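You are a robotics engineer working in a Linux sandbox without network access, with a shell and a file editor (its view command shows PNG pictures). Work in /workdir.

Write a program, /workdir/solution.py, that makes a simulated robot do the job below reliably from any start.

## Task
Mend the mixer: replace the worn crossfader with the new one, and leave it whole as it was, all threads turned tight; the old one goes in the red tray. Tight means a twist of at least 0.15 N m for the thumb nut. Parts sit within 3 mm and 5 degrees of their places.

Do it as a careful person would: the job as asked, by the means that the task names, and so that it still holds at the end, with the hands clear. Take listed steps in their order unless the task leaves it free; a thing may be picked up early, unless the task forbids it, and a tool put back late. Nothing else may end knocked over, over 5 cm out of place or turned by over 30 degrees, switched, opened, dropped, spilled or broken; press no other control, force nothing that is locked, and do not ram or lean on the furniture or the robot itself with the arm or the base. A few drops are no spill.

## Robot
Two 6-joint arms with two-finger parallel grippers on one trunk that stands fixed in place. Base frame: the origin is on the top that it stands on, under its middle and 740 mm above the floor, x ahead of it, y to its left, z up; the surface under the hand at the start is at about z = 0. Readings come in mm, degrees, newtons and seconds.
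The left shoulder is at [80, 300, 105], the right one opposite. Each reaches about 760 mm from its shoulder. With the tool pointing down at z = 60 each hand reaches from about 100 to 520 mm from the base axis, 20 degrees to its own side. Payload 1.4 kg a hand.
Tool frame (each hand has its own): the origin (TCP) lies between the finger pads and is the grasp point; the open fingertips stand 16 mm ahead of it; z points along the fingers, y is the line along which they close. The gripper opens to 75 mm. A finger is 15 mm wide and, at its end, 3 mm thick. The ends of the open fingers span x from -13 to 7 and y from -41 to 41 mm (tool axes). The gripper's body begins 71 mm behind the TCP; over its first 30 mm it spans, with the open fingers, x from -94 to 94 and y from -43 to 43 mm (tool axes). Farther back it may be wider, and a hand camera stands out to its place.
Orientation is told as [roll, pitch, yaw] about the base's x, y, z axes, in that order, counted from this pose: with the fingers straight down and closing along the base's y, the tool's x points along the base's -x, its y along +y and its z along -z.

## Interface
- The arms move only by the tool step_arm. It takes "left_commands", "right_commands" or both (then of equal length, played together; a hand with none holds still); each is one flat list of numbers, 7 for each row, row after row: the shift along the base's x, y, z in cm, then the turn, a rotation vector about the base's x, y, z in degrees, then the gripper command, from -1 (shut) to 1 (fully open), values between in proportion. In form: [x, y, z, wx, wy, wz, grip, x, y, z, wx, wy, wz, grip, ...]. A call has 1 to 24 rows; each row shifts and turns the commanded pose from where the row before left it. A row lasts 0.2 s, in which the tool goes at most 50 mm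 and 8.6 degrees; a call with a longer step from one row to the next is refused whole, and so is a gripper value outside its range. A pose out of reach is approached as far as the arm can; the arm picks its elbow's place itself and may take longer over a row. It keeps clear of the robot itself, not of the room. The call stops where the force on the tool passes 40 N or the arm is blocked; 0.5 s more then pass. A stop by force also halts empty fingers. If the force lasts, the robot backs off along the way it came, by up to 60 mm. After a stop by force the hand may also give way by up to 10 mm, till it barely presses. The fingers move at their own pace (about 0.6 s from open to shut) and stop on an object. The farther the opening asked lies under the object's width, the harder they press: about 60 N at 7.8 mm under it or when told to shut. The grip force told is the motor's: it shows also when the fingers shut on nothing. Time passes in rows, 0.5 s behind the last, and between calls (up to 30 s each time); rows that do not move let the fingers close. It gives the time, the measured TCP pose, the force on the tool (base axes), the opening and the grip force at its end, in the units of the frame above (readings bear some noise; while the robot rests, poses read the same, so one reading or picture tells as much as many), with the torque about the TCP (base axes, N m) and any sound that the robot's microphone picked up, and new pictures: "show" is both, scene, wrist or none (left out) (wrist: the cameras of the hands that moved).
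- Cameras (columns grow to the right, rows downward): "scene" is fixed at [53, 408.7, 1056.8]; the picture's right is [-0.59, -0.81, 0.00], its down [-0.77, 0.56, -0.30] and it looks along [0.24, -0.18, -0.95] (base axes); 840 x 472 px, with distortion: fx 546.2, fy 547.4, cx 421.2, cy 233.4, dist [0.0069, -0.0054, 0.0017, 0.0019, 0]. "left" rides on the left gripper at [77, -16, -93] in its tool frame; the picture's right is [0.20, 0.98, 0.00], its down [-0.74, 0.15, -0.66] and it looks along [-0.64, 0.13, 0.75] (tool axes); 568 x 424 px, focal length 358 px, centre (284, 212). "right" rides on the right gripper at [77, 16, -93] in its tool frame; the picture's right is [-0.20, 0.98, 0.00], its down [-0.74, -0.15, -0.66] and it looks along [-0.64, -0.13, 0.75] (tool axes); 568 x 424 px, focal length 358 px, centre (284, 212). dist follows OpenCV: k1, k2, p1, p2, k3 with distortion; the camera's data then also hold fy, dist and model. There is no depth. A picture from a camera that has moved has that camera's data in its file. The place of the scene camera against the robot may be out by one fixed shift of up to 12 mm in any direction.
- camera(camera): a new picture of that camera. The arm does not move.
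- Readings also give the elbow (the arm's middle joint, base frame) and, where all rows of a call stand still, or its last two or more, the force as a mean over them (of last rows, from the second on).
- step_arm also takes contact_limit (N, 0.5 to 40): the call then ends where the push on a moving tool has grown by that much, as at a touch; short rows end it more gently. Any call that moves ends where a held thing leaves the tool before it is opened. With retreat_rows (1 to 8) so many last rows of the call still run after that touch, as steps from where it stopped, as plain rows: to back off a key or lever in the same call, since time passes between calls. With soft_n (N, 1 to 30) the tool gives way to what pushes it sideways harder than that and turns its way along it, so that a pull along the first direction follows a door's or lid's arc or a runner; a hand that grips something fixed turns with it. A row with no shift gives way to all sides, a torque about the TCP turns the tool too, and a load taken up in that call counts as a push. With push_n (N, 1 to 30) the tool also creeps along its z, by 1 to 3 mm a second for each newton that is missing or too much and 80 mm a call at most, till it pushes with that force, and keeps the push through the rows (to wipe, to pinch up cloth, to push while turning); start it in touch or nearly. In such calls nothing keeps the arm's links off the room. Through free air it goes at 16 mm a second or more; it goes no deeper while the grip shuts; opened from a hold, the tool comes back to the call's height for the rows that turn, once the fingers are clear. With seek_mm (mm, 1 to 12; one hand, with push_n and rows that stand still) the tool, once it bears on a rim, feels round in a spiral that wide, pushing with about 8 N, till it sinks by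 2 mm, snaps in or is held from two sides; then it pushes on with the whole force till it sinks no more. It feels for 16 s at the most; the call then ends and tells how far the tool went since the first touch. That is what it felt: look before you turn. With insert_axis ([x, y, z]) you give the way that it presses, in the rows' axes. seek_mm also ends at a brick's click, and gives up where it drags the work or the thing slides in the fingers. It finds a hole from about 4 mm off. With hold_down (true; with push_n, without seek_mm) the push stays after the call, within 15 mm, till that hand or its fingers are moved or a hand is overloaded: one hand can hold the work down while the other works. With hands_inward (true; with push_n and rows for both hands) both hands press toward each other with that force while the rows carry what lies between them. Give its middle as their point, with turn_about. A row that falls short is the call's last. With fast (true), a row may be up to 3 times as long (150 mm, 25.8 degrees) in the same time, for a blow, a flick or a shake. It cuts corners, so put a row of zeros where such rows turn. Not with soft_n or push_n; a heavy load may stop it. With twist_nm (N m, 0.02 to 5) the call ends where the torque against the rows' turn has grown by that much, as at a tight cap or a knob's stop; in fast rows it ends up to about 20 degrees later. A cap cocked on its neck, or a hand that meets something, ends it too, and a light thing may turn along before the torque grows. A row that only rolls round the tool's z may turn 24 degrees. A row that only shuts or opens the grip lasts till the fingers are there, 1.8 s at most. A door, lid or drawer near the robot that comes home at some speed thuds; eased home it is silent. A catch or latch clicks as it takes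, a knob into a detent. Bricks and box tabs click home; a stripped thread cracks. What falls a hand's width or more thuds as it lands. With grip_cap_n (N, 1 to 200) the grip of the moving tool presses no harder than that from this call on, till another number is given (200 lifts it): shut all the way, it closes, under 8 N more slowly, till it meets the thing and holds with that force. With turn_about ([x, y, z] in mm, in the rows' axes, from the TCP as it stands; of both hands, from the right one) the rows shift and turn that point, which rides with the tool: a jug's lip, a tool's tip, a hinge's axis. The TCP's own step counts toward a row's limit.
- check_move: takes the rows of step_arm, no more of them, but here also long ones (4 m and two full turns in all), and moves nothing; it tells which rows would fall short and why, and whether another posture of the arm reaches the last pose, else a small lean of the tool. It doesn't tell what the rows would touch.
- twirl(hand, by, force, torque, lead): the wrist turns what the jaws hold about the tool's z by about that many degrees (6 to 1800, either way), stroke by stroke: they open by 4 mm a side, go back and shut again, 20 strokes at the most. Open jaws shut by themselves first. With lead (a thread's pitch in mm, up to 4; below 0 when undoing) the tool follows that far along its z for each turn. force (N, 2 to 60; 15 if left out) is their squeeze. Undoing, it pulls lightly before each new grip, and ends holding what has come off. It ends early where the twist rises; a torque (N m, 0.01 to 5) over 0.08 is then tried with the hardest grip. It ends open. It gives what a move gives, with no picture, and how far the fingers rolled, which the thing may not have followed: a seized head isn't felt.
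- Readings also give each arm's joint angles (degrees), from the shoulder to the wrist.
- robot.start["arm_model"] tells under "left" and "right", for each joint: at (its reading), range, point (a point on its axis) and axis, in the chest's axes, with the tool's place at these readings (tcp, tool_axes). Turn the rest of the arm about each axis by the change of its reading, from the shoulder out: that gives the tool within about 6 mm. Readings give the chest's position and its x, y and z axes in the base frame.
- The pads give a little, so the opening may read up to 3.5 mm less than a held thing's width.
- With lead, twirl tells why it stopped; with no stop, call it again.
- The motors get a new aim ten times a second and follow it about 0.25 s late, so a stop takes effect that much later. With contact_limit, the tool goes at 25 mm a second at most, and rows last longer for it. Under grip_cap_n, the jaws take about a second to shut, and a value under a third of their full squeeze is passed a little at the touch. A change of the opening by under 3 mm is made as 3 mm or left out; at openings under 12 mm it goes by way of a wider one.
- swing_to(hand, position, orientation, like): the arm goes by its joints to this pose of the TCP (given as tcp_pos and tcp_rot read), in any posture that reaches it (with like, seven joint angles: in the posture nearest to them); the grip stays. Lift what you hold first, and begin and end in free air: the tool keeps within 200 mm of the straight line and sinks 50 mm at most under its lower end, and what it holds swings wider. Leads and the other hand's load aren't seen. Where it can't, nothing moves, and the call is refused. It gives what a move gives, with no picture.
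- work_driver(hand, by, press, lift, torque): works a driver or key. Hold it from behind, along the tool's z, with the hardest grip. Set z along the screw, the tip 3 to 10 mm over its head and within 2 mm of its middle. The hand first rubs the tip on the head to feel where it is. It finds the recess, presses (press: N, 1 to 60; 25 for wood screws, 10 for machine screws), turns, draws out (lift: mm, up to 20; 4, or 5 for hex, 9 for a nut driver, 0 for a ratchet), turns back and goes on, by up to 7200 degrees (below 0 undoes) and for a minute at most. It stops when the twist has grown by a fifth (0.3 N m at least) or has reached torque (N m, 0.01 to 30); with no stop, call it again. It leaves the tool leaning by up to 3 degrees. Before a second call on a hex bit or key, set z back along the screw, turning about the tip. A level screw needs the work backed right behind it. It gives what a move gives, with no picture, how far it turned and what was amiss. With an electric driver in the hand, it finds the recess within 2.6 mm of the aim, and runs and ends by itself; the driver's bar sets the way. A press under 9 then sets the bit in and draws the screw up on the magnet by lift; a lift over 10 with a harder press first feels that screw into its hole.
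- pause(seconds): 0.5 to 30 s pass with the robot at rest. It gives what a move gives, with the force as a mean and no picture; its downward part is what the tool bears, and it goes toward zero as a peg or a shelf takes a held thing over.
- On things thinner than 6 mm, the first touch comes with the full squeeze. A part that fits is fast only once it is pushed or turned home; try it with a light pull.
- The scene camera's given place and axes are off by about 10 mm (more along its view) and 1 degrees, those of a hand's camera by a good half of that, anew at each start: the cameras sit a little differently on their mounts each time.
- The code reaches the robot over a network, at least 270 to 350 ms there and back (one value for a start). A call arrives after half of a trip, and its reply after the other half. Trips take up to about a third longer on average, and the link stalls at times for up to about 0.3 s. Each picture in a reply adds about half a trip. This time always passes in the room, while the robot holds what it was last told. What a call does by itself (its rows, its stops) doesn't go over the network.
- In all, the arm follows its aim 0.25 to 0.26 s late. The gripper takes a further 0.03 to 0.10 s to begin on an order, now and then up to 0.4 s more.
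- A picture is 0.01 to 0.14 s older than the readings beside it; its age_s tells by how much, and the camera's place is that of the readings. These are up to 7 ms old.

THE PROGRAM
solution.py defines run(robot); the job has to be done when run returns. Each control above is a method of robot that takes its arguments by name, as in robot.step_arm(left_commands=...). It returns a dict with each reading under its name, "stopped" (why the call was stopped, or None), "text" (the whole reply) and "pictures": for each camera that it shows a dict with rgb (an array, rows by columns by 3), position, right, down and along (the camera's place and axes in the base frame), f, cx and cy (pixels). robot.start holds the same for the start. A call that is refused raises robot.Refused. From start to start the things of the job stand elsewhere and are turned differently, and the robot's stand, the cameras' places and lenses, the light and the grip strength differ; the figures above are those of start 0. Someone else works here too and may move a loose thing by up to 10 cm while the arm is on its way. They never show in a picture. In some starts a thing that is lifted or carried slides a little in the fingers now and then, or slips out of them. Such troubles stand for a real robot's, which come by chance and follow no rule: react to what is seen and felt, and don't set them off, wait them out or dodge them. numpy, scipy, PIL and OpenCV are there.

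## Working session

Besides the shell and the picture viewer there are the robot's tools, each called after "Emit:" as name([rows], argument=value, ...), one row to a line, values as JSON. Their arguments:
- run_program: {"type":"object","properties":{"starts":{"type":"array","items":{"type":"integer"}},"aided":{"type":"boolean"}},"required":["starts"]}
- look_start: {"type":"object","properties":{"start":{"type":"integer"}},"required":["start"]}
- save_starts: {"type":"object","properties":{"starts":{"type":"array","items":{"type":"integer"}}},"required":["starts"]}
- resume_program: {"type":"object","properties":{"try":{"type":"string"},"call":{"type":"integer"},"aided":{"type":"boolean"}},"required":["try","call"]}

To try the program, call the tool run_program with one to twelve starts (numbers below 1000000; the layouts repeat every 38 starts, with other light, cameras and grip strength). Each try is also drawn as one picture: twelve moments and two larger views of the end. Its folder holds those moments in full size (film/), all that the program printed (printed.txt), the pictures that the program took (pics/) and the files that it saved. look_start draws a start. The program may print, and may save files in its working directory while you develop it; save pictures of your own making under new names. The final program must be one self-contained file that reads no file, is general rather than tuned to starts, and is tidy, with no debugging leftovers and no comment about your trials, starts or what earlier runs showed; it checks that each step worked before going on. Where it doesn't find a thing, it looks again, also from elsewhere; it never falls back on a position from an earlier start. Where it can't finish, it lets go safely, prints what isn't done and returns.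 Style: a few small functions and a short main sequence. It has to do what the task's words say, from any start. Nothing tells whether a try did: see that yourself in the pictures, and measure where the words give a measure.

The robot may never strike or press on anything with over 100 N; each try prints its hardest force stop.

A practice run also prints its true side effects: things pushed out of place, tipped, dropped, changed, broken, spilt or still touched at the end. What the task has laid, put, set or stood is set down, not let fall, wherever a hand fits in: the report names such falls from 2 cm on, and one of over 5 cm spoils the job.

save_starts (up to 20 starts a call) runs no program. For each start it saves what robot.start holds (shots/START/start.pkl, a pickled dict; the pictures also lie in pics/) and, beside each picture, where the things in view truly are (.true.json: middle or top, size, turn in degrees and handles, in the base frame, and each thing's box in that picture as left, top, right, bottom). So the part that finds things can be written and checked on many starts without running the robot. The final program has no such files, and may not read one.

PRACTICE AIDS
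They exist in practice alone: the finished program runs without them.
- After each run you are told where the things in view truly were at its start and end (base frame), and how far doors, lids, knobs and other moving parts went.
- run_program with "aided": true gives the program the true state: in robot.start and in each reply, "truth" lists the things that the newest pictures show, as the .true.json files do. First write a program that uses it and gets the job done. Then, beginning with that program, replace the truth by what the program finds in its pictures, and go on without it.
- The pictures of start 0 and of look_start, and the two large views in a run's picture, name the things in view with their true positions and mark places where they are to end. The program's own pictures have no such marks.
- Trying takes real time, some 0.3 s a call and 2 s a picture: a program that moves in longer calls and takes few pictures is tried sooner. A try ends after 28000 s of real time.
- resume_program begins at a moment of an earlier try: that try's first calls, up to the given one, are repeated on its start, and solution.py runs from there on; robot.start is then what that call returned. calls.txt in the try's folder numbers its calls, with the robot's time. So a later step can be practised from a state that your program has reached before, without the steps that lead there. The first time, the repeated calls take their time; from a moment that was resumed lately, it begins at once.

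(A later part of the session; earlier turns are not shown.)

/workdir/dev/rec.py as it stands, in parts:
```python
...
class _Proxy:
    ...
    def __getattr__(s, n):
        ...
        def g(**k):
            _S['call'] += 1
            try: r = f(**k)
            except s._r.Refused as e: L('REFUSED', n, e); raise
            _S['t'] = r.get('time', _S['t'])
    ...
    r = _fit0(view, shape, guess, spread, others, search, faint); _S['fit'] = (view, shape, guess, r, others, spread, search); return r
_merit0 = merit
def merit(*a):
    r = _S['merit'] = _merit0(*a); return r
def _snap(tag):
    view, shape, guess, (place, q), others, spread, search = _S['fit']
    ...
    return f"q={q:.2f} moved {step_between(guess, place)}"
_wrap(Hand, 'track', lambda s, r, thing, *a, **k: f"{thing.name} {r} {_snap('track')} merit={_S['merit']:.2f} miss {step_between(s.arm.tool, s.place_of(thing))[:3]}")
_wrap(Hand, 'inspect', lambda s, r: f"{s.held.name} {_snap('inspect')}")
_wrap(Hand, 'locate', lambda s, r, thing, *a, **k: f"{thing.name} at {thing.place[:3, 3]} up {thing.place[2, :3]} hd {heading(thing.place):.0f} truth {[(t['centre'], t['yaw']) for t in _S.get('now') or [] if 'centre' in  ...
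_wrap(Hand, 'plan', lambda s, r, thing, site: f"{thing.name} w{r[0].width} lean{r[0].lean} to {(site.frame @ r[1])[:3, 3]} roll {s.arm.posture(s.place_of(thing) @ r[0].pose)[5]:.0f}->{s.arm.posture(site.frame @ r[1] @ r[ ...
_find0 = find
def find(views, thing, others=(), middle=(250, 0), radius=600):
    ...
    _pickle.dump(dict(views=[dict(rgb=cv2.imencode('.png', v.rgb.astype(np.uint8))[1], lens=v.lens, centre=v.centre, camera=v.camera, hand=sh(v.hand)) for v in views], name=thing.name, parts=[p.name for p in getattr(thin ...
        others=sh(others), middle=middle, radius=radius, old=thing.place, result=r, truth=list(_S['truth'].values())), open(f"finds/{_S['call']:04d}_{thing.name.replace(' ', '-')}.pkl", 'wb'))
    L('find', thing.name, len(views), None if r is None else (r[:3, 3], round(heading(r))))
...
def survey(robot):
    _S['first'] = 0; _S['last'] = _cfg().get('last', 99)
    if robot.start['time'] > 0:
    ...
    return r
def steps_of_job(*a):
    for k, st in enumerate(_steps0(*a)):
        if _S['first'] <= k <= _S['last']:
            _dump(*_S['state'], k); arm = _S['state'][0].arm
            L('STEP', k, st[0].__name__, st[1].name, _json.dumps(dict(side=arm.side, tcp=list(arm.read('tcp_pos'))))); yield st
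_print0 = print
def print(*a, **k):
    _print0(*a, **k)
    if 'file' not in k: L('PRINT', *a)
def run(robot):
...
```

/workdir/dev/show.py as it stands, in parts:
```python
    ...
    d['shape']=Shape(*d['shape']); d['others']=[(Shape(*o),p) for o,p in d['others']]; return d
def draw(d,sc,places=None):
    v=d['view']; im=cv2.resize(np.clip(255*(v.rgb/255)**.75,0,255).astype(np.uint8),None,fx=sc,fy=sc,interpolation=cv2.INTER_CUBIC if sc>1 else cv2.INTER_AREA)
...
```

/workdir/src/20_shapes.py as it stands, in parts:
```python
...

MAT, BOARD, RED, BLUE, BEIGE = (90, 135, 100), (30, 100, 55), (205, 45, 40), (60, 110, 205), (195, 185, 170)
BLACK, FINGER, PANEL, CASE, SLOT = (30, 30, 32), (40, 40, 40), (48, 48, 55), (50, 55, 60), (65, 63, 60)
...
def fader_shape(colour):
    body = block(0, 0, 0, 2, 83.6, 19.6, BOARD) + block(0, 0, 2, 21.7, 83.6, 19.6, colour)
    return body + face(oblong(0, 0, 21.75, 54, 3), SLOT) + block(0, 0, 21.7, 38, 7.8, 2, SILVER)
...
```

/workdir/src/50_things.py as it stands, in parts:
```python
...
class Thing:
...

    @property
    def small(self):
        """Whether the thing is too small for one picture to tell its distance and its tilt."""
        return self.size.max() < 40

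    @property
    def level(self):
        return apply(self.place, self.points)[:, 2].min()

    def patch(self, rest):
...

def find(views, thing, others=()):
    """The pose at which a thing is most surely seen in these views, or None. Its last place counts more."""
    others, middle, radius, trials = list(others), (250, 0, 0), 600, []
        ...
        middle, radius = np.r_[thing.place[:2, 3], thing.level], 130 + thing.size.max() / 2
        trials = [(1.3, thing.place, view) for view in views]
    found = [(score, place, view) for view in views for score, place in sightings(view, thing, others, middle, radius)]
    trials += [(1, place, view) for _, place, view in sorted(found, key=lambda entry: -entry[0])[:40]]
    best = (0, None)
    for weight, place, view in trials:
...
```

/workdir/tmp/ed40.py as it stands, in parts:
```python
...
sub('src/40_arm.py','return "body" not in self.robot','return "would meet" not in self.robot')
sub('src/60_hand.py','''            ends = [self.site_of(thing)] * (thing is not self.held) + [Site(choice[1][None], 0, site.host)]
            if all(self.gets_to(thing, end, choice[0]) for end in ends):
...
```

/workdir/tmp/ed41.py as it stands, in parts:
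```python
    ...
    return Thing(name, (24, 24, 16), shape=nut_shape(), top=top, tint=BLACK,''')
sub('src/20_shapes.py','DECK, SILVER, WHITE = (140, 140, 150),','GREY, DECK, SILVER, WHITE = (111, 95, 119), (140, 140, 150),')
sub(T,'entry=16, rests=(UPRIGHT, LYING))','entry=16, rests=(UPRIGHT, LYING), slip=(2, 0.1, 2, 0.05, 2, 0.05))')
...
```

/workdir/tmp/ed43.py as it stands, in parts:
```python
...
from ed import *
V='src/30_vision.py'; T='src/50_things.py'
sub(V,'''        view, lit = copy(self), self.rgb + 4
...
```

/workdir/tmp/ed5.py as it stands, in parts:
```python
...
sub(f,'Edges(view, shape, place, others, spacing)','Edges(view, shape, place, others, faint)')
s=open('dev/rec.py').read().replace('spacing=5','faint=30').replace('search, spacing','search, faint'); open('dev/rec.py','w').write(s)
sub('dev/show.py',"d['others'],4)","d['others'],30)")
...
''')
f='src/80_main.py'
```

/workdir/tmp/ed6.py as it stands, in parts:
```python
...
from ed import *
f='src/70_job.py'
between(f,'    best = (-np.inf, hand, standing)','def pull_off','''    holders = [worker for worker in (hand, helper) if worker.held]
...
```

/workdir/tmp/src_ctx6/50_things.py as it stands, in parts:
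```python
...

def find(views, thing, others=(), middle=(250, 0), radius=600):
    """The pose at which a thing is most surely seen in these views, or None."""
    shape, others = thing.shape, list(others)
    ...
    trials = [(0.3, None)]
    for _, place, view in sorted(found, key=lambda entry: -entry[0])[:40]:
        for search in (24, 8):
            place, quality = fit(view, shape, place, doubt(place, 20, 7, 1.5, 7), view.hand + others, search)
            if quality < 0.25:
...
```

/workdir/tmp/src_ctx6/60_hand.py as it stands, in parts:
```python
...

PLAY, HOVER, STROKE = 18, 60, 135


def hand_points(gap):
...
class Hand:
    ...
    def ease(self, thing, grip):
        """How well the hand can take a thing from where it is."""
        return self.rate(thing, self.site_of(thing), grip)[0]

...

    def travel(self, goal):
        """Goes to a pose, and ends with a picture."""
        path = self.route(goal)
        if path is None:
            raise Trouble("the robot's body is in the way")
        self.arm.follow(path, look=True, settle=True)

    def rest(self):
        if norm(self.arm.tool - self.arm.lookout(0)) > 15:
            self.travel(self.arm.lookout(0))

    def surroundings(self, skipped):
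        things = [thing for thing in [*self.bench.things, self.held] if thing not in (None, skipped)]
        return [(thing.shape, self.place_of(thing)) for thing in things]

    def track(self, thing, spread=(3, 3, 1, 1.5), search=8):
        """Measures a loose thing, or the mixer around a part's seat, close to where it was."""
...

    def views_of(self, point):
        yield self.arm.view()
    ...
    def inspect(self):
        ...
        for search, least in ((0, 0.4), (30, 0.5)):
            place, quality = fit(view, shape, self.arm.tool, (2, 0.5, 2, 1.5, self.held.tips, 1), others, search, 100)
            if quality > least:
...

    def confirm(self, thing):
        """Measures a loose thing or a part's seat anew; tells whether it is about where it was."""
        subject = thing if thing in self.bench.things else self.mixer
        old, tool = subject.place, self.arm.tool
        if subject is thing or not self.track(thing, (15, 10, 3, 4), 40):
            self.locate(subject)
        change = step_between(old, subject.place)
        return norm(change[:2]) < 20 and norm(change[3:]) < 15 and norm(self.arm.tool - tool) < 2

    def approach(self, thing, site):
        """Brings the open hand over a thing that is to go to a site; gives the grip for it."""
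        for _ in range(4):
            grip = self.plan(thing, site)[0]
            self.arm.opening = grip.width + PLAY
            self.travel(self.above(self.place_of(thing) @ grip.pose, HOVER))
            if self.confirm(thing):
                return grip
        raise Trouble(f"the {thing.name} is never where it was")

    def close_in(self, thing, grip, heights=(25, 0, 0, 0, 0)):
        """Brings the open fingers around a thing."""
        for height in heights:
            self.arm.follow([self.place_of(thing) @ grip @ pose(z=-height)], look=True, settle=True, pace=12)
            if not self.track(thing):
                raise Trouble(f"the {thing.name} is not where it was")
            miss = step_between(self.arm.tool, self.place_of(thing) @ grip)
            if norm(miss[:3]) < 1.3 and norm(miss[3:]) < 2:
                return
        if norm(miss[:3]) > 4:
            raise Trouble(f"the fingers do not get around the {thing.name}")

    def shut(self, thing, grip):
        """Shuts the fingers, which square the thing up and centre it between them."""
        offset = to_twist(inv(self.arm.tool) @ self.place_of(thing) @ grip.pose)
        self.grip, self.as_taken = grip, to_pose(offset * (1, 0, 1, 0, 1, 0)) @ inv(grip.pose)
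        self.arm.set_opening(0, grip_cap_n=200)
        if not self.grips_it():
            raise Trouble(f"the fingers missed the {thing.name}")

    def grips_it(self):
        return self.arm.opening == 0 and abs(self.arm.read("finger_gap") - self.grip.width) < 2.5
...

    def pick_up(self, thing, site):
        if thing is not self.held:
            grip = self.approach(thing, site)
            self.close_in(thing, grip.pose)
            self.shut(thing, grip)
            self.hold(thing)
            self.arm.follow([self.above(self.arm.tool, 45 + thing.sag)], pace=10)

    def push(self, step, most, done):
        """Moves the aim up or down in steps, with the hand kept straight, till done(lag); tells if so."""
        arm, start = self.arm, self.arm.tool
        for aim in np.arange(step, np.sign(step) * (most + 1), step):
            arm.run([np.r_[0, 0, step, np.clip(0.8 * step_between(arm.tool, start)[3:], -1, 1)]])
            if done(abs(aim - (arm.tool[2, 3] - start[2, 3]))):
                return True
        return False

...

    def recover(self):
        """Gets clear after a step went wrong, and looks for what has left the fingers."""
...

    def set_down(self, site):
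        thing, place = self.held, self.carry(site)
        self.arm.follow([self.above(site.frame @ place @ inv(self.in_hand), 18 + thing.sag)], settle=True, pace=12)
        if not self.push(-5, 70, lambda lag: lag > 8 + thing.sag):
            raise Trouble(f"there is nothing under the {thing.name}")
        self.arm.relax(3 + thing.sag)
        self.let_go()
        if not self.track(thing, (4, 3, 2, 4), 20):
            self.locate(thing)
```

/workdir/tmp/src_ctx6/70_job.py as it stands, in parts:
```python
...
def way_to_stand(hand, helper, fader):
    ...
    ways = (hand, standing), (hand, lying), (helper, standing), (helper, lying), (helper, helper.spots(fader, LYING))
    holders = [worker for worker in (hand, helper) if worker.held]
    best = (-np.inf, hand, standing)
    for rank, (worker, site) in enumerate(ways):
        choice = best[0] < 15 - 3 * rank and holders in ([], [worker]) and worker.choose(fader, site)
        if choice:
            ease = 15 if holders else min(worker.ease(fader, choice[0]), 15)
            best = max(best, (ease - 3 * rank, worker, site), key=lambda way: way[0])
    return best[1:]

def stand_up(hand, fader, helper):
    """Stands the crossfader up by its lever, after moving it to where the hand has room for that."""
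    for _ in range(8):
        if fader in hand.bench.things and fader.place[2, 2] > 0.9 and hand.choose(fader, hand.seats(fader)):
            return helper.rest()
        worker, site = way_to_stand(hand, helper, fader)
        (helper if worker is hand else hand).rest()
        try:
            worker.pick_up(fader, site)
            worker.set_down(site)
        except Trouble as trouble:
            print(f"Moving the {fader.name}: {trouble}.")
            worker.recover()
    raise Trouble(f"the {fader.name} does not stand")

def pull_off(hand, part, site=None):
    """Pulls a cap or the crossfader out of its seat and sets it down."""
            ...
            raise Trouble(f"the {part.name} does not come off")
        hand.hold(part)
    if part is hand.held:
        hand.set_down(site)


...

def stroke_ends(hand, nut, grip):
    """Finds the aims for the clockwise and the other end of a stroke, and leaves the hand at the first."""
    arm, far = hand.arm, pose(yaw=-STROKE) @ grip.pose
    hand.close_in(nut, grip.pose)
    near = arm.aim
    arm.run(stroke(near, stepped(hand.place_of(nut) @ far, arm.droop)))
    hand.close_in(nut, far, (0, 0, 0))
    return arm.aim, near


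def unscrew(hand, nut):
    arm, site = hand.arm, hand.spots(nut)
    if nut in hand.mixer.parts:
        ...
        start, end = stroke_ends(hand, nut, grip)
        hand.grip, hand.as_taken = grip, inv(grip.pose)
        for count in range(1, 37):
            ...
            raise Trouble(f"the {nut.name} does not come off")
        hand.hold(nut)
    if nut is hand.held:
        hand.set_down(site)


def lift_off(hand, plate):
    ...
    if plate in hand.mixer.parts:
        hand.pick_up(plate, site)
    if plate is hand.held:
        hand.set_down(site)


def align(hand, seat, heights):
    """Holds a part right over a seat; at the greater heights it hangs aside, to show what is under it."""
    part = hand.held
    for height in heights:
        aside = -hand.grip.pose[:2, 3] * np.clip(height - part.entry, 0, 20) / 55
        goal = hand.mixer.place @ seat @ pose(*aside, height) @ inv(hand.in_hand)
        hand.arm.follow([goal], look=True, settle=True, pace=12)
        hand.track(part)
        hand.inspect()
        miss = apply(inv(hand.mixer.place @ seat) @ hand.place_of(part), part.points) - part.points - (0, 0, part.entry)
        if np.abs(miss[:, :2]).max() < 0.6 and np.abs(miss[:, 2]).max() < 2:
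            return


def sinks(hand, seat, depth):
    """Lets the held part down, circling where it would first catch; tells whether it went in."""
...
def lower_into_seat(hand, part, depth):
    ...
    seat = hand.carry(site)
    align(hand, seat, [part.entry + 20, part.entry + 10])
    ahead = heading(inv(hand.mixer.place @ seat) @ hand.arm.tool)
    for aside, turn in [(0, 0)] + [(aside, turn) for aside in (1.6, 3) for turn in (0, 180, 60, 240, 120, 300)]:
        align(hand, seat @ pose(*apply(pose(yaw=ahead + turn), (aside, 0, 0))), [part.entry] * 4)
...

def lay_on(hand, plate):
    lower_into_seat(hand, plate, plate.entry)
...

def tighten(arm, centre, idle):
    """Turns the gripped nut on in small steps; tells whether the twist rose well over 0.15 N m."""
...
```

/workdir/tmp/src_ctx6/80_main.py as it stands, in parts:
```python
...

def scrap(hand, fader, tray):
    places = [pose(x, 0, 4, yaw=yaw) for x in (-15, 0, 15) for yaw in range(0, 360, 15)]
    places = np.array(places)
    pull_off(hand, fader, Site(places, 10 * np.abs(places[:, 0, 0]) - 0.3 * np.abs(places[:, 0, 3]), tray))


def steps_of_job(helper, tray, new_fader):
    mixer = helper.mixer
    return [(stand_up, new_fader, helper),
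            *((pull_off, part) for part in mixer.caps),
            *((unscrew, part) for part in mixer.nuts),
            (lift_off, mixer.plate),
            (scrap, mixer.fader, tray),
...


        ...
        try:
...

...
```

View /workdir/tmp/o.png

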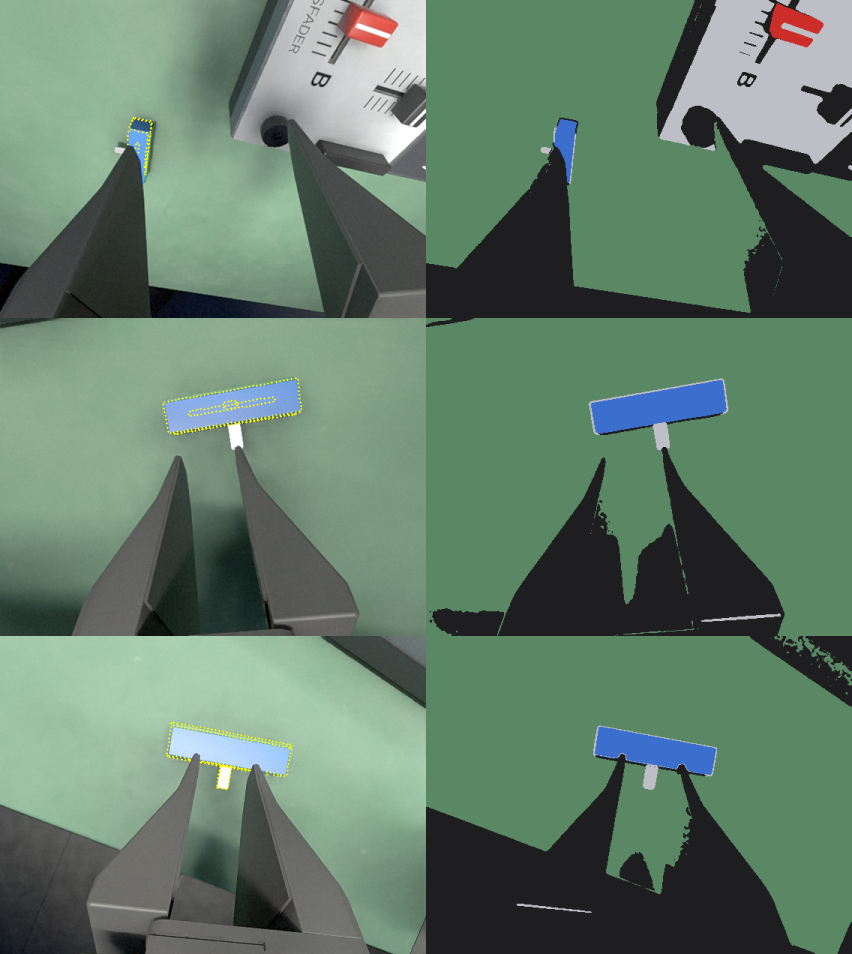

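```bash
cd /workdir && cat > tmp/q10.py <<'EOF'
import sys; sys.path.insert(0,'/workdir/dev')
from refind import *
ims=[]
for a in ['028_start24:47','028_start31:90','028_start1:340','028_start12:25']:
    t,c=a.split(':'); d=load_find(glob.glob(f'/workdir/runs/{t}/finds/{int(c):04d}*')[0]); v=d['views'][0]; th=d['thing']
    p=d['result'] if d['result'] is not None else d['old']
    if a=='028_start31:90': p=d['old']
    p,s=measure(v,th,p,(20,7,1.5,7),d['others'],24)
    q=[fit(im,th.shape,p,[1,1,1,1,1,1],v.hand+d['others'])[1] for im in (v,v.hues)]; print(a,q,merit(v,th.shape,p,d['others']))
    u=np.clip(v.pixels(apply(p,(0,0,15))),(110,55),v.size-(110,55)).astype(int); box=np.s_[u[1]-55:u[1]+55,u[0]-110:u[0]+110]
    r=render(v,[(th.shape.shaded(p),p)]+v.hand)[0]
    ims.append(np.hstack([cv2.resize(x[box].clip(0,255).astype(np.uint8),None,fx=2.4,fy=2.4,interpolation=cv2.INTER_CUBIC) for x in (v.rgb,r)]))
cv2.imwrite('/workdir/tmp/o.png',np.vstack(ims)[...,::-1])
EOF
python3 tmp/q10.py
```

```text
028_start24:47 [np.float64(0.5734791712109292), np.float64(0.5049222000745014)] 0.7343746994175065
028_start31:90 [np.float64(0.5774782793302218), np.float64(0.7396549705822363)] 0.661968187094878
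028_start1:340 [np.float64(0.6879703980981976), np.float64(0.8347053428152336)] 0.8911527119872877
028_start12:25 [np.float64(0.5776125481959472), np.float64(0.8142871200055428)] 0.71610972894997
```

View /workdir/tmp/o.png

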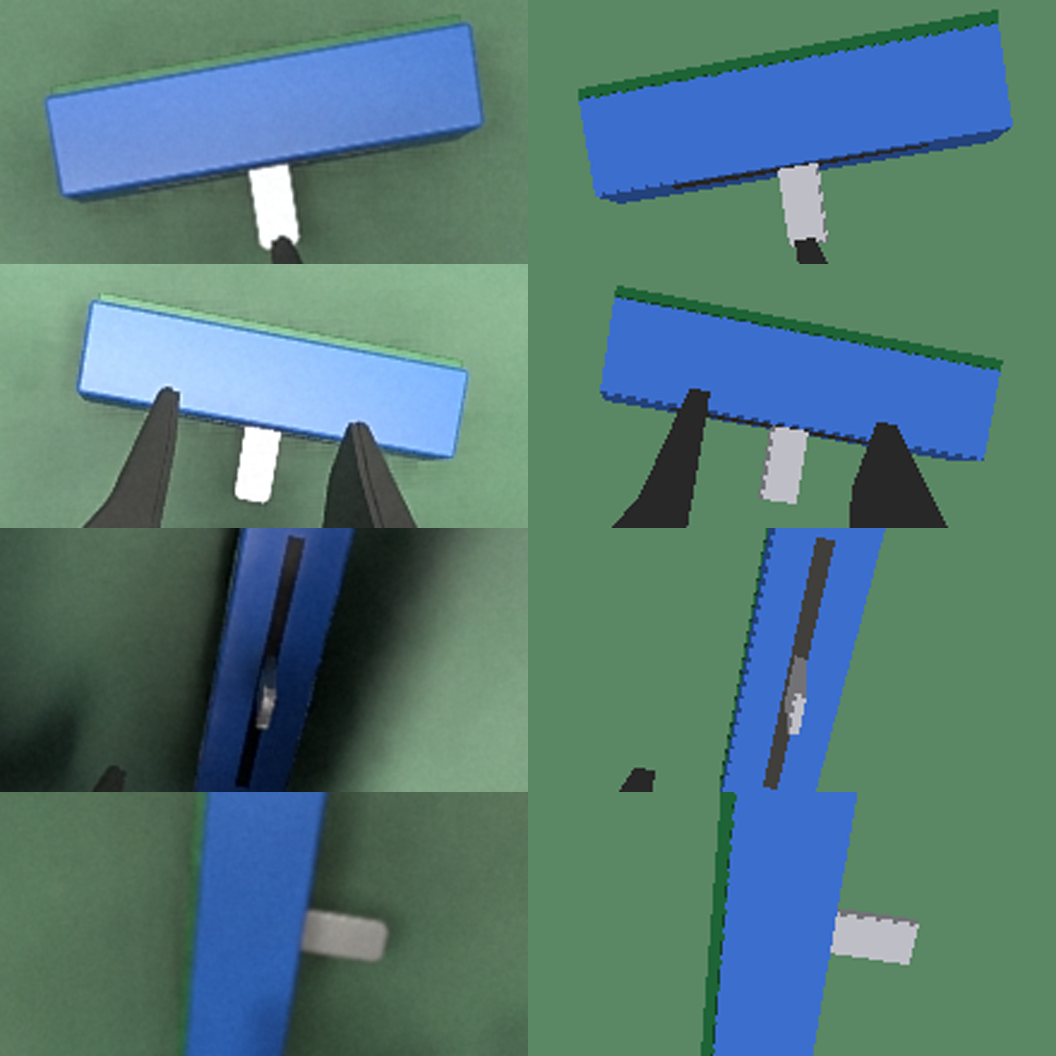

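```bash
cd /workdir && cat > tmp/ed45.py <<'EOF'
import sys; sys.path.insert(0,'/workdir/dev')
from ed import *
S='src/20_shapes.py'
sub(S,'(30, 100, 55)','(45, 100, 55)')
sub(S,'block(0, 0, 0, 2, 83.6, 19.6, BOARD)','block(0, 0, 0, 2, 80, 19, MAT)')
EOF
python3 tmp/ed45.py; python3 tmp/q10.py; cat > tmp/q11.py <<'EOF'
import sys; sys.path.insert(0,'/workdir/dev')
from refind import *
from multiprocessing import Pool
cv2.setNumThreads(1)
_m=G['measure']
def one(f):
    d=load_find(f); T=[]
    def m(view,thing,guess,doubt,others,search):
        p,s=_m(view,thing,guess,doubt,others,search)
        if search==8: T.append((s,p))
        return p,s
    G['measure']=m; r=find(d['views'],d['thing'],d['others'])
    if r is None: return f,None
    same=lambda p: p[:3,2]@r[:3,2]>.8 and norm((p-r)[:2,3])<25
    ref=d['result'] if d['result'] is not None else d['old']
    return f,(max(s for s,p in T if same(p)),max([s for s,p in T if not same(p)],default=0),r[2,2],r[:3,2]@ref[:3,2],len(d['views']))
fs=[f for t in sys.argv[1:] for f in sorted(glob.glob(f'/workdir/runs/{t}/finds/*crossfader*'))]
with Pool(2) as P: R=P.map(one,fs,1)
for f,r in R:
    if r is None or r[1]>.8*r[0] or r[3]<.8: print(f.split('/')[-3][4:],f.split('/')[-1][:4],r and np.array(r))
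print(len(R),np.percentile([r[:2] for f,r in R if r],[0,10,50,100],axis=0).T)
EOF
python3 tmp/q11.py '028_*' '027_*'
```

```text
028_start24:47 [np.float64(0.7437257825700425), np.float64(0.6275321932826907)] 0.9114336865553815
028_start31:90 [np.float64(0.8810007555077405), np.float64(0.6265370808508101)] 0.9636373197907632
028_start1:340 [np.float64(0.6979307447365584), np.float64(0.8887667169978625)] 0.898155722599412
028_start12:25 [np.float64(0.7241504689973184), np.float64(0.872097166364595)] 0.9408933163551583
start1 0334 None
start12 0045 [0.66 0.61 0.01 1.   1.  ]
start12 0047 [0.64 0.54 0.   1.   1.  ]
start24 0016 [ 0.76  0.71 -0.01  1.   17.  ]
start24 0039 None
start24 0042 [0.59 0.54 0.   1.   1.  ]
start31 0081 [ 0.58  0.59 -0.02  1.    1.  ]
start31 0090 [ 0.85  0.53 -0.05 -1.    1.  ]
start37 0370 [0.64 0.58 1.   1.   1.  ]
start1 0016 [ 0.66  0.65  1.   -0.03 17.  ]
start12 0045 [0.68 0.59 0.   1.   1.  ]
start12 0047 [0.61 0.51 0.01 1.   1.  ]
start24 0016 [ 0.74  0.71 -0.01  1.   17.  ]
55 [[0.58 0.6  0.75 0.87]
 [0.39 0.44 0.5  0.71]]
```

```bash
cd /workdir && cat > tmp/ed46.py <<'EOF'
import sys; sys.path.insert(0,'/workdir/dev')
from ed import *
T='src/50_things.py'; H='src/60_hand.py'; J='src/70_job.py'; M='src/80_main.py'
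sub(T,'''Its last place counts more."""''','''Likely poses count more."""''')
sub(T,'''trials = [(1.3, thing.place, view) for view in views]''','''trials = [(1.15, thing.place, view) for view in views]''')
sub(T,'''    trials += [(1, place, view) for _, place, view in sorted(found, key=lambda entry: -entry[0])[:40]]
''','''    for _, place, view in sorted(found, key=lambda entry: -entry[0])[:40]:
        trials.append((1.15 if thing.place is None and place[2, 2] < 0.5 else 1, place, view))
''')
sub(H,'PLAY, HOVER, STROKE = 18, 60, 135\n','PLAY, HOVER, STROKE = 18, 60, 135\nCLOSE, NEAR, ROUGH = ((3, 3, 1, 1.5), 8), ((5, 4, 2, 4), 20), ((15, 10, 3, 4), 44)\n')
sub(H,'''        return self.rate(thing, self.site_of(thing), grip)[0]''','''        return self.rate(thing, self.site_of(thing), grip)[0] - grip.cost''')
between(H,'    def travel(self','    def rest(self','''    def travel(self, goal):
        """Goes to a pose, and ends with a picture; where the arm falls short, it plans anew from there."""
        for tries_left in (2, 1, 0):
            path = self.route(goal)
            if path is None:
                raise Trouble("the robot's body is in the way")
            try:
                return self.arm.follow(path, look=True, settle=True)
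            except Trouble:
                if self.arm.hitch is not FELL_SHORT or not tries_left:
                    raise

''')
between(H,'    def track(self','    def views_of(self','''    def track(self, thing, scope=CLOSE, least=0.2):
        """Measures a loose thing, or the mixer around a part's seat, close to where it was."""
        subject, centre = (thing, UPRIGHT) if thing in self.bench.things else (self.mixer, thing.seat)
        place, score = measure(self.arm.view(), subject, subject.place, scope[0], self.surroundings(subject), scope[1], centre)
        if score > least:
            subject.place = place
        return score > least

    def locate(self, thing):
        """Finds a loose thing again, from here or else from elsewhere."""
        old = thing.place
        for view in self.views_of(old[:3, 3]):
            place = find([view], thing, self.surroundings(thing))
            if place is not None:
                turns = thing.turns if place[2, 2] > 0.9 else [0]
                thing.place = min((place @ pose(yaw=turn) for turn in turns), key=lambda new: norm(new[:3, :3] - old[:3, :3]))
                return
        raise Trouble(f"the {thing.name} is not to be seen")

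''')
sub(H,'(2, 0.5, 2, 1.5, self.held.tips, 1), others','self.held.slip, others')
between(H,'    def confirm(self','    def shut(self','''    def confirm(self, thing):
        """Measures a loose thing or a part's seat anew; tells whether it is about where it was."""
        subject = thing if thing in self.bench.things else self.mixer
        old, tool = subject.place, self.arm.tool
        if subject is not self.mixer or not self.track(thing, ROUGH, 0.35):
            self.locate(subject)
        change = step_between(old, subject.place)
        return norm(change[:2]) < 20 and norm(change[3:]) < 15 and norm(self.arm.tool - tool) < 2

    def hover(self, thing, tool, height=HOVER):
        """Brings the hand over a pose on a thing; tells whether the thing is about where it was."""
        self.travel(self.above(self.place_of(thing) @ tool, height))
        return self.confirm(thing)

    def approach(self, thing, site):
        """Brings the open hand over a thing that is to go to a site; gives the grip for it."""
        for _ in range(4):
            self.grip = self.plan(thing, site)[0]
            self.arm.opening = self.grip.width + PLAY
            if self.hover(thing, self.grip.pose):
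                return self.grip
        raise Trouble(f"the {thing.name} is never where it was")

    def feel_level(self, thing, grip):
        """Touches the mat on both sides of a small thing, to learn how far from the camera it was seen."""
        sight = apply(thing.place, (0, 0, 10)) - (self.arm.tool @ self.arm.mount)[:3, 3]
        self.arm.follow([pose(z=18) @ thing.place @ grip], settle=True, pace=12)
        if not self.push(-5, 70, lambda lag: lag > 8):
            raise Trouble(f"there is nothing under the {thing.name}")
        level = apply(self.arm.tool, hand_points(self.arm.opening)[:4])[:, 2].min()
        thing.place = pose(*sight * (level - thing.level) / sight[2]) @ thing.place
        self.arm.relax(-6)

    def close_in(self, thing, grip, heights=(25, 0, 0, 0, 0)):
        """Brings the open fingers around a thing."""
        for height in heights:
            self.arm.follow([self.place_of(thing) @ grip @ pose(z=-height)], look=True, settle=True, pace=12)
            if not self.track(thing, NEAR if height else CLOSE):
                raise Trouble(f"the {thing.name} is not where it was")
            miss = step_between(self.arm.tool, self.place_of(thing) @ grip)
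            if norm(miss[:3]) < 1.3 and norm(miss[3:]) < 2:
                return
        if norm(miss[:3]) > 4:
            raise Trouble(f"the fingers do not get around the {thing.name}")

''')
sub(H,'''            self.close_in(thing, grip.pose)
            self.shut(thing, grip)
            self.hold(thing)''','''            if thing.small:
                self.feel_level(thing, grip.pose)
            self.close_in(thing, grip.pose, (8 if thing.small else 25, 0, 0, 0, 0))
            self.shut(thing, grip)
            self.hold(thing)''')
sub(H,'''            arm.run([np.r_[0, 0, step, np.clip(0.8 * step_between(arm.tool, start)[3:], -1, 1)]])
            if done(abs(aim - (arm.tool[2, 3] - start[2, 3]))):
                return True
        return False''','''            ran = arm.play([np.r_[0, 0, step, np.clip(0.8 * step_between(arm.tool, start)[3:], -1, 1)]])
            if done(abs(aim - (arm.tool[2, 3] - start[2, 3]))):
                return True
            if not ran:
                raise Trouble(arm.hitch)
        return False''')
between(H,'    def recover(self',None,'''    def set_down(self, site):
        thing, place = self.held, self.carry(site)
        self.arm.follow([self.above(site.frame @ place @ inv(self.in_hand), 18 + thing.sag)], settle=True, pace=12)
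        if not self.push(-5, 70, lambda lag: lag > 8 + thing.sag):
            raise Trouble(f"there is nothing under the {thing.name}")
        self.arm.relax(3 + thing.sag)
        self.let_go()
        if not self.track(thing, NEAR, 0.35):
            self.locate(thing)

    def recover(self):
        """Gets clear after a step went wrong; puts down what the fingers hold, and looks for what has left them."""
        thing = self.held
        if self.grip:
            self.grip.cost += 6
        self.arm.relax()
        if thing and self.grips_it():
            self.arm.follow([self.above(self.arm.tool, 30)], pace=8)
            rest = max(thing.rests, key=lambda rest: rest[2, :3] @ self.place_of(thing)[2, :3])
            return self.set_down(self.spots(thing, rest))
        self.let_go()
        if thing:
            thing.place = levelled(thing)
            self.locate(thing)
''')

between(J,'def stand_up(','def pull_off(','''def stand_up(hand, fader, helper):
    """Stands the crossfader up by its lever, after moving it to where the hand has room for that."""
    for _ in range(6):
        if fader in hand.bench.things and fader.place[2, 2] > 0.9 and hand.choose(fader, hand.seats(fader)):
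            return helper.rest()
        worker, site = way_to_stand(hand, helper, fader)
        (helper if worker is hand else hand).rest()
        worker.pick_up(fader, site)
        worker.set_down(site)
    raise Trouble(f"the {fader.name} does not stand")


''')
between(J,'def stroke_ends(','def unscrew(','''def stroke_ends(hand, nut, grip):
    """Finds the aims for the clockwise and the other end of a stroke, and leaves the hand at the first."""
    far = pose(yaw=-STROKE) @ grip.pose
    hand.close_in(nut, grip.pose)
    near = hand.arm.aim
    if not any(hand.hover(nut, far, 30) for _ in range(3)):
        raise Trouble("the mixer is never where it was")
    hand.close_in(nut, far, (15, 0, 0, 0, 0))
    return hand.arm.aim, near


''')
sub(J,'hand.grip, hand.as_taken = grip, inv(grip.pose)','hand.as_taken = inv(grip.pose)')
between(J,'def align(','def sinks(','''def align(hand, seat, heights):
    """Holds a part right over a seat."""
    part = hand.held
    for height in heights:
        hand.arm.follow([hand.mixer.place @ seat @ pose(z=height) @ inv(hand.in_hand)], look=True, settle=True, pace=12)
        hand.track(part, least=0.45 if part is hand.mixer.plate else 0.2)
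        hand.inspect()
        miss = apply(inv(hand.mixer.place @ seat) @ hand.place_of(part), part.points) - part.points - (0, 0, part.entry)
        if np.abs(miss[:, :2]).max() < 0.6 and np.abs(miss[:, 2]).max() < 2:
            return


''')
sub(J,'[part.entry + 20, part.entry + 10]','[part.entry + 15]')
sub(J,'[(aside, turn) for aside in (1.6, 3) for turn in (0, 180, 60, 240, 120, 300)]','[(2.2, turn) for turn in (0, 180, 60, 240, 120, 300)]')
between(J,'def lay_on(','def tighten(','''def put_in(hand, fader, helper):
    stand_up(hand, fader, helper)
    press_on(hand, fader)


def lay_on(hand, plate):
    """The plate hides its seat, so the empty hand measures the seat first, from where it will hold the plate."""
    grip = hand.plan(plate, hand.seats(plate))[0]
    hand.arm.opening, grip.cost = grip.width + PLAY, grip.cost - 6
    if not any(hand.hover(hand.mixer, plate.seat @ grip.pose) for _ in range(3)):
        raise Trouble("the mixer is never where it was")
    for _ in range(2):
        hand.arm.follow([hand.mixer.place @ plate.seat @ pose(z=plate.entry) @ grip.pose], look=True, settle=True, pace=12)
        hand.track(hand.mixer, NEAR)
    lower_into_seat(hand, plate, plate.entry)
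    hand.let_go(seated=True)


''')
between(J,'def tighten(',None,'''def tighten(hand, idle):
    """Turns the gripped nut on in small steps; tells whether the twist rose well over 0.15 N m."""
    arm, credit = hand.arm, 0
    centre = (arm.tool @ inv(hand.grip.pose))[:3, 3]
    for _ in range(12):
        step = step_between(arm.tool, pose(*centre, yaw=-3) @ pose(*-centre) @ arm.tool)
        arm.run([step, STILL, STILL])
        credit += max(arm.read("torque")[2] - idle - 0.15, 0)
        if credit > 0.25:
            arm.run([-step])
            return True
    return False


def run_down(hand, nut, grip, idle):
    """Turns a nut on with a light grip till it meets resistance; idle gathers the twists read before that."""
    arm, (end, start) = hand.arm, stroke_ends(hand, nut, grip)
    while len(idle) < 26:
        arm.run([STILL] + stroke(end, start))
        arm.opening, lead, before = 0, min(LEAD, max(nut.raised, 0)), arm.tool
        ran = arm.play([STILL] + stroke(start, end, -lead) + [STILL] * 2, grip_cap_n=25, twist_nm=0.2)
        nut.raised += heading(arm.tool @ inv(before)) / 360
        if not hand.grips_it():
            hand.held, hand.in_hand = nut, inv(grip.pose)
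            hand.mixer.parts.remove(nut)
            raise Trouble(f"the {nut.name} is not on its stud")
        if not ran or arm.read("torque")[2] > np.median(idle) + 0.15:
            return True
        idle.append(arm.read("torque")[2])
        arm.opening = grip.width + PLAY
    return False


def screw_on(hand, nut):
    """Sets a nut on its stud and turns it tight; one that binds early or never does is taken off again."""
    if nut not in hand.mixer.parts:
        lower_into_seat(hand, nut, nut.entry - THREAD)
        nut.raised = THREAD
        hand.let_go(seated=True)
    idle = [0.05]
    for _ in range(4):
        grip = hand.approach(nut, hand.seats(nut))
        if not run_down(hand, nut, grip, idle):
            break
        hand.shut(nut, grip)
        tight = tighten(hand, np.median(idle))
        hand.let_go()
        if tight and nut.raised < 2:
            nut.raised = 0
            return
    nut.raised = np.clip(nut.raised, 0, THREAD)
    unscrew(hand, nut)
    raise Trouble(f"the {nut.name} does not get tight")
''')

between(M,'def scrap(',None,'''def scrap(hand, fader, tray):
    """Pulls the worn crossfader out and sets it down along the middle of the tray."""
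    places = np.array([pose(x, 0, 4, yaw=yaw) for x in (-15, 0, 15) for yaw in range(0, 360, 15)])
    site = Site(places, 10 * np.abs(places[:, 0, 0]) - 0.3 * np.abs(places[:, 0, 3]), tray)
    if fader in hand.bench.things:
        hand.pick_up(fader, site)
    pull_off(hand, fader, site)
    if tray.distance(apply(fader.place, (0, 0, 8))) > 5:
        raise Trouble(f"the {fader.name} is not in the tray")


def steps_of_job(helper, tray, new_fader):
    mixer = helper.mixer
    return [(stand_up, new_fader, helper),
            *((pull_off, part) for part in mixer.caps),
            *((unscrew, part) for part in mixer.nuts),
            (lift_off, mixer.plate),
            (scrap, mixer.fader, tray),
            (put_in, new_fader, helper),
            (lay_on, mixer.plate),
            *((screw_on, part) for part in mixer.nuts),
            *((press_on, part) for part in mixer.caps)]


def describe(step, part, *_):
    return f"{step.__name__.replace('_', ' ')} the {part.name}"


def works(action, *arguments):
    """Runs an action, and tells what went wrong if it did not work."""
    try:
        action(*arguments)
    except Trouble as trouble:
        print(f"Trouble: {trouble}.")
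        return False
    return True


def attempt(hands, step, *arguments):
    """Tries a step a few times, with the hands freed after each try that fails."""
    for _ in range(4):
        if works(step, hands[0], *arguments):
            return True
        for hand in hands:
            if not any(works(hand.recover) for _ in range(3)):
                return False
    return False


def run(robot):
    try:
        *hands, tray, new_fader = survey(robot)
    except Trouble as trouble:
        return print(f"Nothing is done: {trouble}.")
    steps = steps_of_job(hands[1], tray, new_fader)
    while steps and attempt(hands, *steps[0]):
        steps.pop(0)
    for hand in hands:
        works(hand.rest)
    print(f"Not done: {', '.join(describe(*step) for step in steps)}." if steps else "The mixer is mended.")
''')
EOF
python3 tmp/ed46.py; cat build.sh dev/ck.py
```

```text
cd /workdir; cat src/*.py > solution.py; for t in "$@"; do cat dev/$t.py >> solution.py; done
"""ck.py [last=N] TRY:STEP ... : sets up resumes; prints call numbers"""
import sys,json,re
cfg=dict(resume=[])
for a in sys.argv[1:]:
    if a.startswith('last='): cfg['last']=int(a[5:]); continue
    t,k=a.split(':')
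    l=next(l for l in open(f'/workdir/runs/{t}/log.txt') if f'] STEP {k} ' in l)
    cfg['resume'].append({'try':t,'step':int(k),**json.loads(l[l.index('{'):])}); print(t,'call',l[1:l.index('|')],l[:l.index('{')])
json.dump(cfg,open('/workdir/tmp/cfg.json','w'))
```

```bash
cd /workdir && cat > tmp/ed47.py <<'EOF'
import sys; sys.path.insert(0,'/workdir/dev')
from ed import *
T='src/50_things.py'; H='src/60_hand.py'; J='src/70_job.py'; M='src/80_main.py'; R='dev/rec.py'
sub(T,'''        trials.append((1.15 if thing.place is None and place[2, 2] < 0.5 else 1, place, view))
''','''        if thing.place is None:
            trials.append((1.15 if place[2, 2] < 0.5 else 1, place, view))
        else:
            trials.append((1 if norm(place[:2, 3] - middle[:2]) < 25 + thing.size.max() else 0.6, place, view))
''')
between(H,'    def rest(self','    def surroundings','''    @property
    def resting(self):
        return not self.held and norm(self.arm.tool - self.arm.lookout(0)) < 15

    def rest(self):
        if not self.resting:
            self.travel(self.arm.lookout(0))

''')
between(H,'    def set_down(self',None,'''    def lower(self):
        """Lets the held thing down till something bears it, lets go, and looks how it lies."""
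        thing = self.held
        if not self.push(-5, 160, lambda lag: lag > 8 + thing.sag):
            raise Trouble(f"there is nothing under the {thing.name}")
        self.arm.relax(3 + thing.sag)
        self.let_go()
        self.locate(thing)

    def set_down(self, site):
        place = self.carry(site)
        self.arm.follow([self.above(site.frame @ place @ inv(self.in_hand), 18 + self.held.sag)], settle=True, pace=12)
        self.lower()

    def put_aside(self):
        """Sets the held thing down on the mat, or right here if the arm gets to no free place."""
        for rest in sorted(self.held.rests, key=lambda rest: -rest[2, :3] @ self.place_of(self.held)[2, :3]):
            site = self.spots(self.held, rest)
            if self.choose(self.held, site):
                return self.set_down(site)
        self.lower()

    def recover(self):
        """Gets clear after a step went wrong; puts down what the fingers hold, and looks for what has left them."""
        if self.resting:
            return
        thing = self.held
        if self.grip:
            self.grip.cost += 6
        self.arm.relax()
        if thing and self.grips_it():
            self.arm.follow([self.above(self.arm.tool, 30)], pace=8)
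            return self.put_aside()
        self.let_go()
        if thing:
            thing.place = levelled(thing)
            self.locate(thing)
''')
sub(J,'''        if not hand.grips_it():
            hand.held, hand.in_hand = nut, inv(grip.pose)
            hand.mixer.parts.remove(nut)
''','''        if arm.read("finger_gap") < grip.width - 6:
            hand.hold(nut)
''')
sub(J,'''    arm, (end, start) = hand.arm, stroke_ends(hand, nut, grip)
''','''    arm, (end, start) = hand.arm, stroke_ends(hand, nut, grip)
''')
sub(J,'''    near = hand.arm.aim
''','''    near, hand.as_taken = hand.arm.aim, inv(grip.pose)
''')
sub(J,'''        hand.as_taken = inv(grip.pose)
''','')
sub(J,'''        if tight and nut.raised < 2:
            nut.raised = 0
            return
''','''        if tight and nut.raised < 2:
            nut.raised = 0
            return
        if tight:
            break
''')
sub(J,'''        hand.hold(part)
    if part is hand.held:
        hand.set_down(site)
''','''        hand.hold(part)
        hand.set_down(site)
''')
sub(J,'''        hand.hold(nut)
    if nut is hand.held:
        hand.set_down(site)
''','''        hand.hold(nut)
        hand.set_down(site)
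''')
sub(J,'''        hand.pick_up(plate, site)
    if plate is hand.held:
        hand.set_down(site)
''','''        hand.pick_up(plate, site)
        hand.set_down(site)
''')
sub(J,'''    holders = [worker for worker in (hand, helper) if worker.held]
''','')
sub(J,'and holders in ([], [worker]) and','and')
sub(J,'''            ease = 15 if holders else min(worker.ease(fader, choice[0]), 15)
            best = max(best, (ease - 3 * rank, worker, site), key=lambda way: way[0])''','''            best = max(best, (min(worker.ease(fader, choice[0]), 15) - 3 * rank, worker, site), key=lambda way: way[0])''')
sub(J,'if fader in hand.bench.things and fader.place[2, 2] > 0.9','if fader.place[2, 2] > 0.9')
between(H,'    def pick_up(','    def push(','''    def pick_up(self, thing, site):
        grip = self.approach(thing, site)
        if thing.small:
            self.feel_level(thing, grip.pose)
        self.close_in(thing, grip.pose, (8 if thing.small else 25, 0, 0, 0, 0))
        self.shut(thing, grip)
        self.hold(thing)
        self.arm.follow([self.above(self.arm.tool, 45 + thing.sag)], pace=10)

''')
sub(M,'''    if fader in hand.bench.things:
        hand.pick_up(fader, site)
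    pull_off(hand, fader, site)
    if tray.distance(apply(fader.place, (0, 0, 8))) > 5:
        raise''','''    if fader in hand.mixer.parts:
        pull_off(hand, fader, site)
    elif tray.distance(apply(fader.place, (0, 0, 8))) > 0:
        hand.pick_up(fader, site)
        hand.set_down(site)
    if tray.distance(apply(fader.place, (0, 0, 8))) > 0:
        raise''')

sub(R,"""            _S['call'] += 1
""","""            _S['call'] += 1
            if _S['t'] > _S.get('cap', 1e9): raise RuntimeError('practice time cap')
""")
between(R,'_wrap(Hand, \'track\'','_wrap(Hand, \'plan\'','''_measure0 = measure
def measure(view, thing, guess, doubt, others, search, centre=UPRIGHT):
    r = _S['score'] = _measure0(view, thing, guess, doubt, others, search, centre)
    _S['fit'] = (view, thing.shape.at(inv(centre)), guess @ centre, (r[0] @ centre, r[1]), view.hand + others, doubt, search); return r
_wrap(Hand, 'track', lambda s, r, thing, *a, **k: f"{thing.name} {r} {_snap('track')} miss {step_between(s.arm.tool, s.place_of(thing))[:3]}")
_wrap(Hand, 'inspect', lambda s, r: f"{s.held.name} {_snap('inspect')}")
_wrap(Hand, 'feel_level', lambda s, r, thing, g: f"{thing.name} level {thing.level:.1f}")
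_wrap(Hand, 'locate', lambda s, r, thing, *a, **k: f"{thing.name} at {thing.place[:3, 3]} up {thing.place[2, :3]} hd {heading(thing.place):.0f} truth {[(t['centre'], t['yaw']) for t in _S.get('now') or [] if 'centre' in t and norm(np.array(t['centre'][:2]) - thing.place[:2, 3]) < 40]}")
''')
sub(R,'''def find(views, thing, others=(), middle=(250, 0), radius=600):
    r = _find0(views, thing, others, middle, radius);''','''def find(views, thing, others=()):
    r = _find0(views, thing, others);''')
sub(R,"middle=middle, radius=radius, ","")
sub(R,"""_merit0 = merit
def merit(*a):
    r = _S['merit'] = _merit0(*a); return r
""","")
sub(R,"_S['last'] = _cfg().get('last', 99)","_S['last'] = _cfg().get('last', 99); _S['cap'] = robot.start['time'] + _cfg().get('cap', 3000)")
between(R,'def steps_of_job(','_print0','''def steps_of_job(*a):
    _S['k'] = _S['first']; return _steps0(*a)[_S['first']:_S['last'] + 1]
def attempt(hands, *st):
    k = _S['k']; _S['k'] += 1; _dump(*_S['state'], k); arm = _S['state'][0].arm
    L('STEP', k, st[0].__name__, st[1].name, _json.dumps(dict(side=arm.side, tcp=list(arm.read('tcp_pos'))))); return _attempt0(hands, *st)
''')
sub(R,"    _print0(*a, **k)\n    if 'file' not in k: L('PRINT', *a)","    if 'file' in k: return _print0(*a, **k)\n    _print0(f\"[{_S['call']}]\", str(a[0])[:110]); L('PRINT', *a)")
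sub('dev/ck.py',"    if a.startswith('last='): cfg['last']=int(a[5:]); continue","    if '=' in a: cfg[a.split('=')[0]]=int(a.split('=')[1]); continue")
EOF
python3 tmp/ed47.py; sed -i 's/^def draw(d,sc,places=None):/def draw(d,sc,places=None):/' dev/show.py; sh build.sh rec; python3 -m pyflakes solution.py 2>/dev/null | head; python3 -c "import solution"; python3 dev/ck.py; python3 tmp/p1.py 0 31 2>&1 | tail -36 | cut -c1-130
```

```text
== 0 left
   up left new w 21.4 lean 20 | r207 s-11 roll37 sl31 -> r486 s23 roll-22 sl39 [508. 472.] 0.5s
   up left new w 7.8 lean 37 | r465 s26 roll-93 sl25 -> r308 s40 roll-5 sl28 [300. 500.] 0.4s
   park left cap w 23.4 lean 10 | r401 s-35 roll32 sl22 -> r177 s-26 roll60 sl32 [220. 220.] 1.6s
   park right cap w 23.4 lean 10 | r366 s-44 roll23 sl26 -> r221 s10 roll-33 sl41 [280. 340.] 1.0s
   park red cap w 13.5 lean 10 | r324 s-33 roll34 sl28 -> r172 s-55 roll-80 sl31 [160. 160.] 1.8s
   park left nut w 23.4 lean 10 | r369 s-22 roll-41 sl24 -> r206 s28 roll-88 sl30 [240. 400.] 1.2s
   park right nut w 23.4 lean 0 | r272 s-47 roll-74 sl22 -> r388 s35 roll-94 sl24 [380. 520.] 5.1s
   park face plate w 11.6 lean 0 | r321 s-52 roll15 sl19 -> r424 s-75 roll-84 sl24 [140. -20.] 0.2s
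   scrap worn crossfader w 19.1 lean 0 | r326 s-34 roll-49 sl24 -> r343 s11 roll56 sl30 [396. 368.] 0.2s
   fit new w 19.1 lean 10 | r313 s39 roll-93 sl25 -> r325 s-34 roll-53 sl31 [332. 119.] 0.2s
   fit face plate w 11.6 lean 0 | r424 s-75 roll-84 sl24 -> r321 s-52 roll15 sl19 [343.  89.] 0.2s
   fit left nut w 23.4 lean 10 | r204 s29 roll-43 sl38 -> r369 s-22 roll-41 sl24 [406. 163.] 0.6s
   fit right nut w 23.4 lean 0 | r388 s35 roll-94 sl24 -> r272 s-47 roll-74 sl22 [247. 102.] 0.5s
   fit left cap w 23.4 lean 10 | r177 s-26 roll60 sl32 -> r401 s-35 roll32 sl22 [390.  67.] 0.2s
   fit right cap w 23.4 lean 10 | r221 s10 roll-33 sl41 -> r366 s-44 roll23 sl26 [323.  42.] 0.1s
   fit red cap w 13.5 lean 10 | r172 s-55 roll-80 sl31 -> r324 s-33 roll34 sl28 [332. 119.] 0.1s
== 31 left
   up right new w 21.4 lean 0 | r183 s105 roll-2 sl37 -> r179 s136 roll-90 sl23 [ -50. -166.] 0.4s
   up left new w 7.8 lean 37 | r469 s-108 roll84 sl25 -> r298 s-8 roll-8 sl26 [360. 260.] 0.3s
   park left cap w 23.4 lean 0 | r329 s-48 roll45 sl18 -> r388 s-12 roll-95 sl23 [440. 220.] 1.0s
   park right cap w 13.5 lean 0 | r278 s-57 roll-43 sl21 -> r221 s-5 roll33 sl37 [280. 280.] 1.9s
   park red cap w 13.5 lean 0 | r259 s-41 roll49 sl22 -> r381 s3 roll3 sl24 [440. 320.] 2.9s
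   park left nut w 23.4 lean 10 | r326 s-31 roll-51 sl26 -> r439 s-5 roll9 sl31 [500. 260.] 6.2s
   park right nut w 23.4 lean 10 | r183 s-51 roll-80 sl20 -> r179 s-91 roll81 sl30 [ 60. 120.] 7.9s
   park face plate w 11.6 lean 0 | r220 s-64 roll28 sl23 -> r399 s-151 roll-70 sl26 [-200.  140.] 0.2s
   scrap worn crossfader w 19.1 lean 0 | r259 s-41 roll-29 sl27 -> r462 s-24 roll103 sl15 [482. 111.] 0.2s
   fit new w 19.1 lean 0 | r303 s-8 roll74 sl34 -> r259 s-41 roll-29 sl27 [255. 129.] 0.2s
   fit face plate w 11.6 lean 0 | r399 s-151 roll-70 sl26 -> r220 s-64 roll28 sl23 [250.  97.] 0.2s
   fit left nut w 23.4 lean 10 | r439 s-5 roll-5 sl31 -> r325 s-31 roll-36 sl28 [341. 132.] 0.8s
   fit right nut w 23.4 lean 10 | r179 s-91 roll81 sl30 -> r183 s-51 roll-80 sl20 [173. 156.] 0.9s
   fit left cap w 23.4 lean 0 | r388 s-12 roll-95 sl23 -> r329 s-48 roll45 sl18 [281.  56.] 0.2s
   fit right cap w 13.5 lean 0 | r221 s-5 roll33 sl37 -> r278 s-57 roll-43 sl21 [210.  66.] 0.2s
   fit red cap w 13.5 lean 0 | r381 s3 roll3 sl24 -> r259 s-41 roll49 sl22 [255. 129.] 0.2s
```

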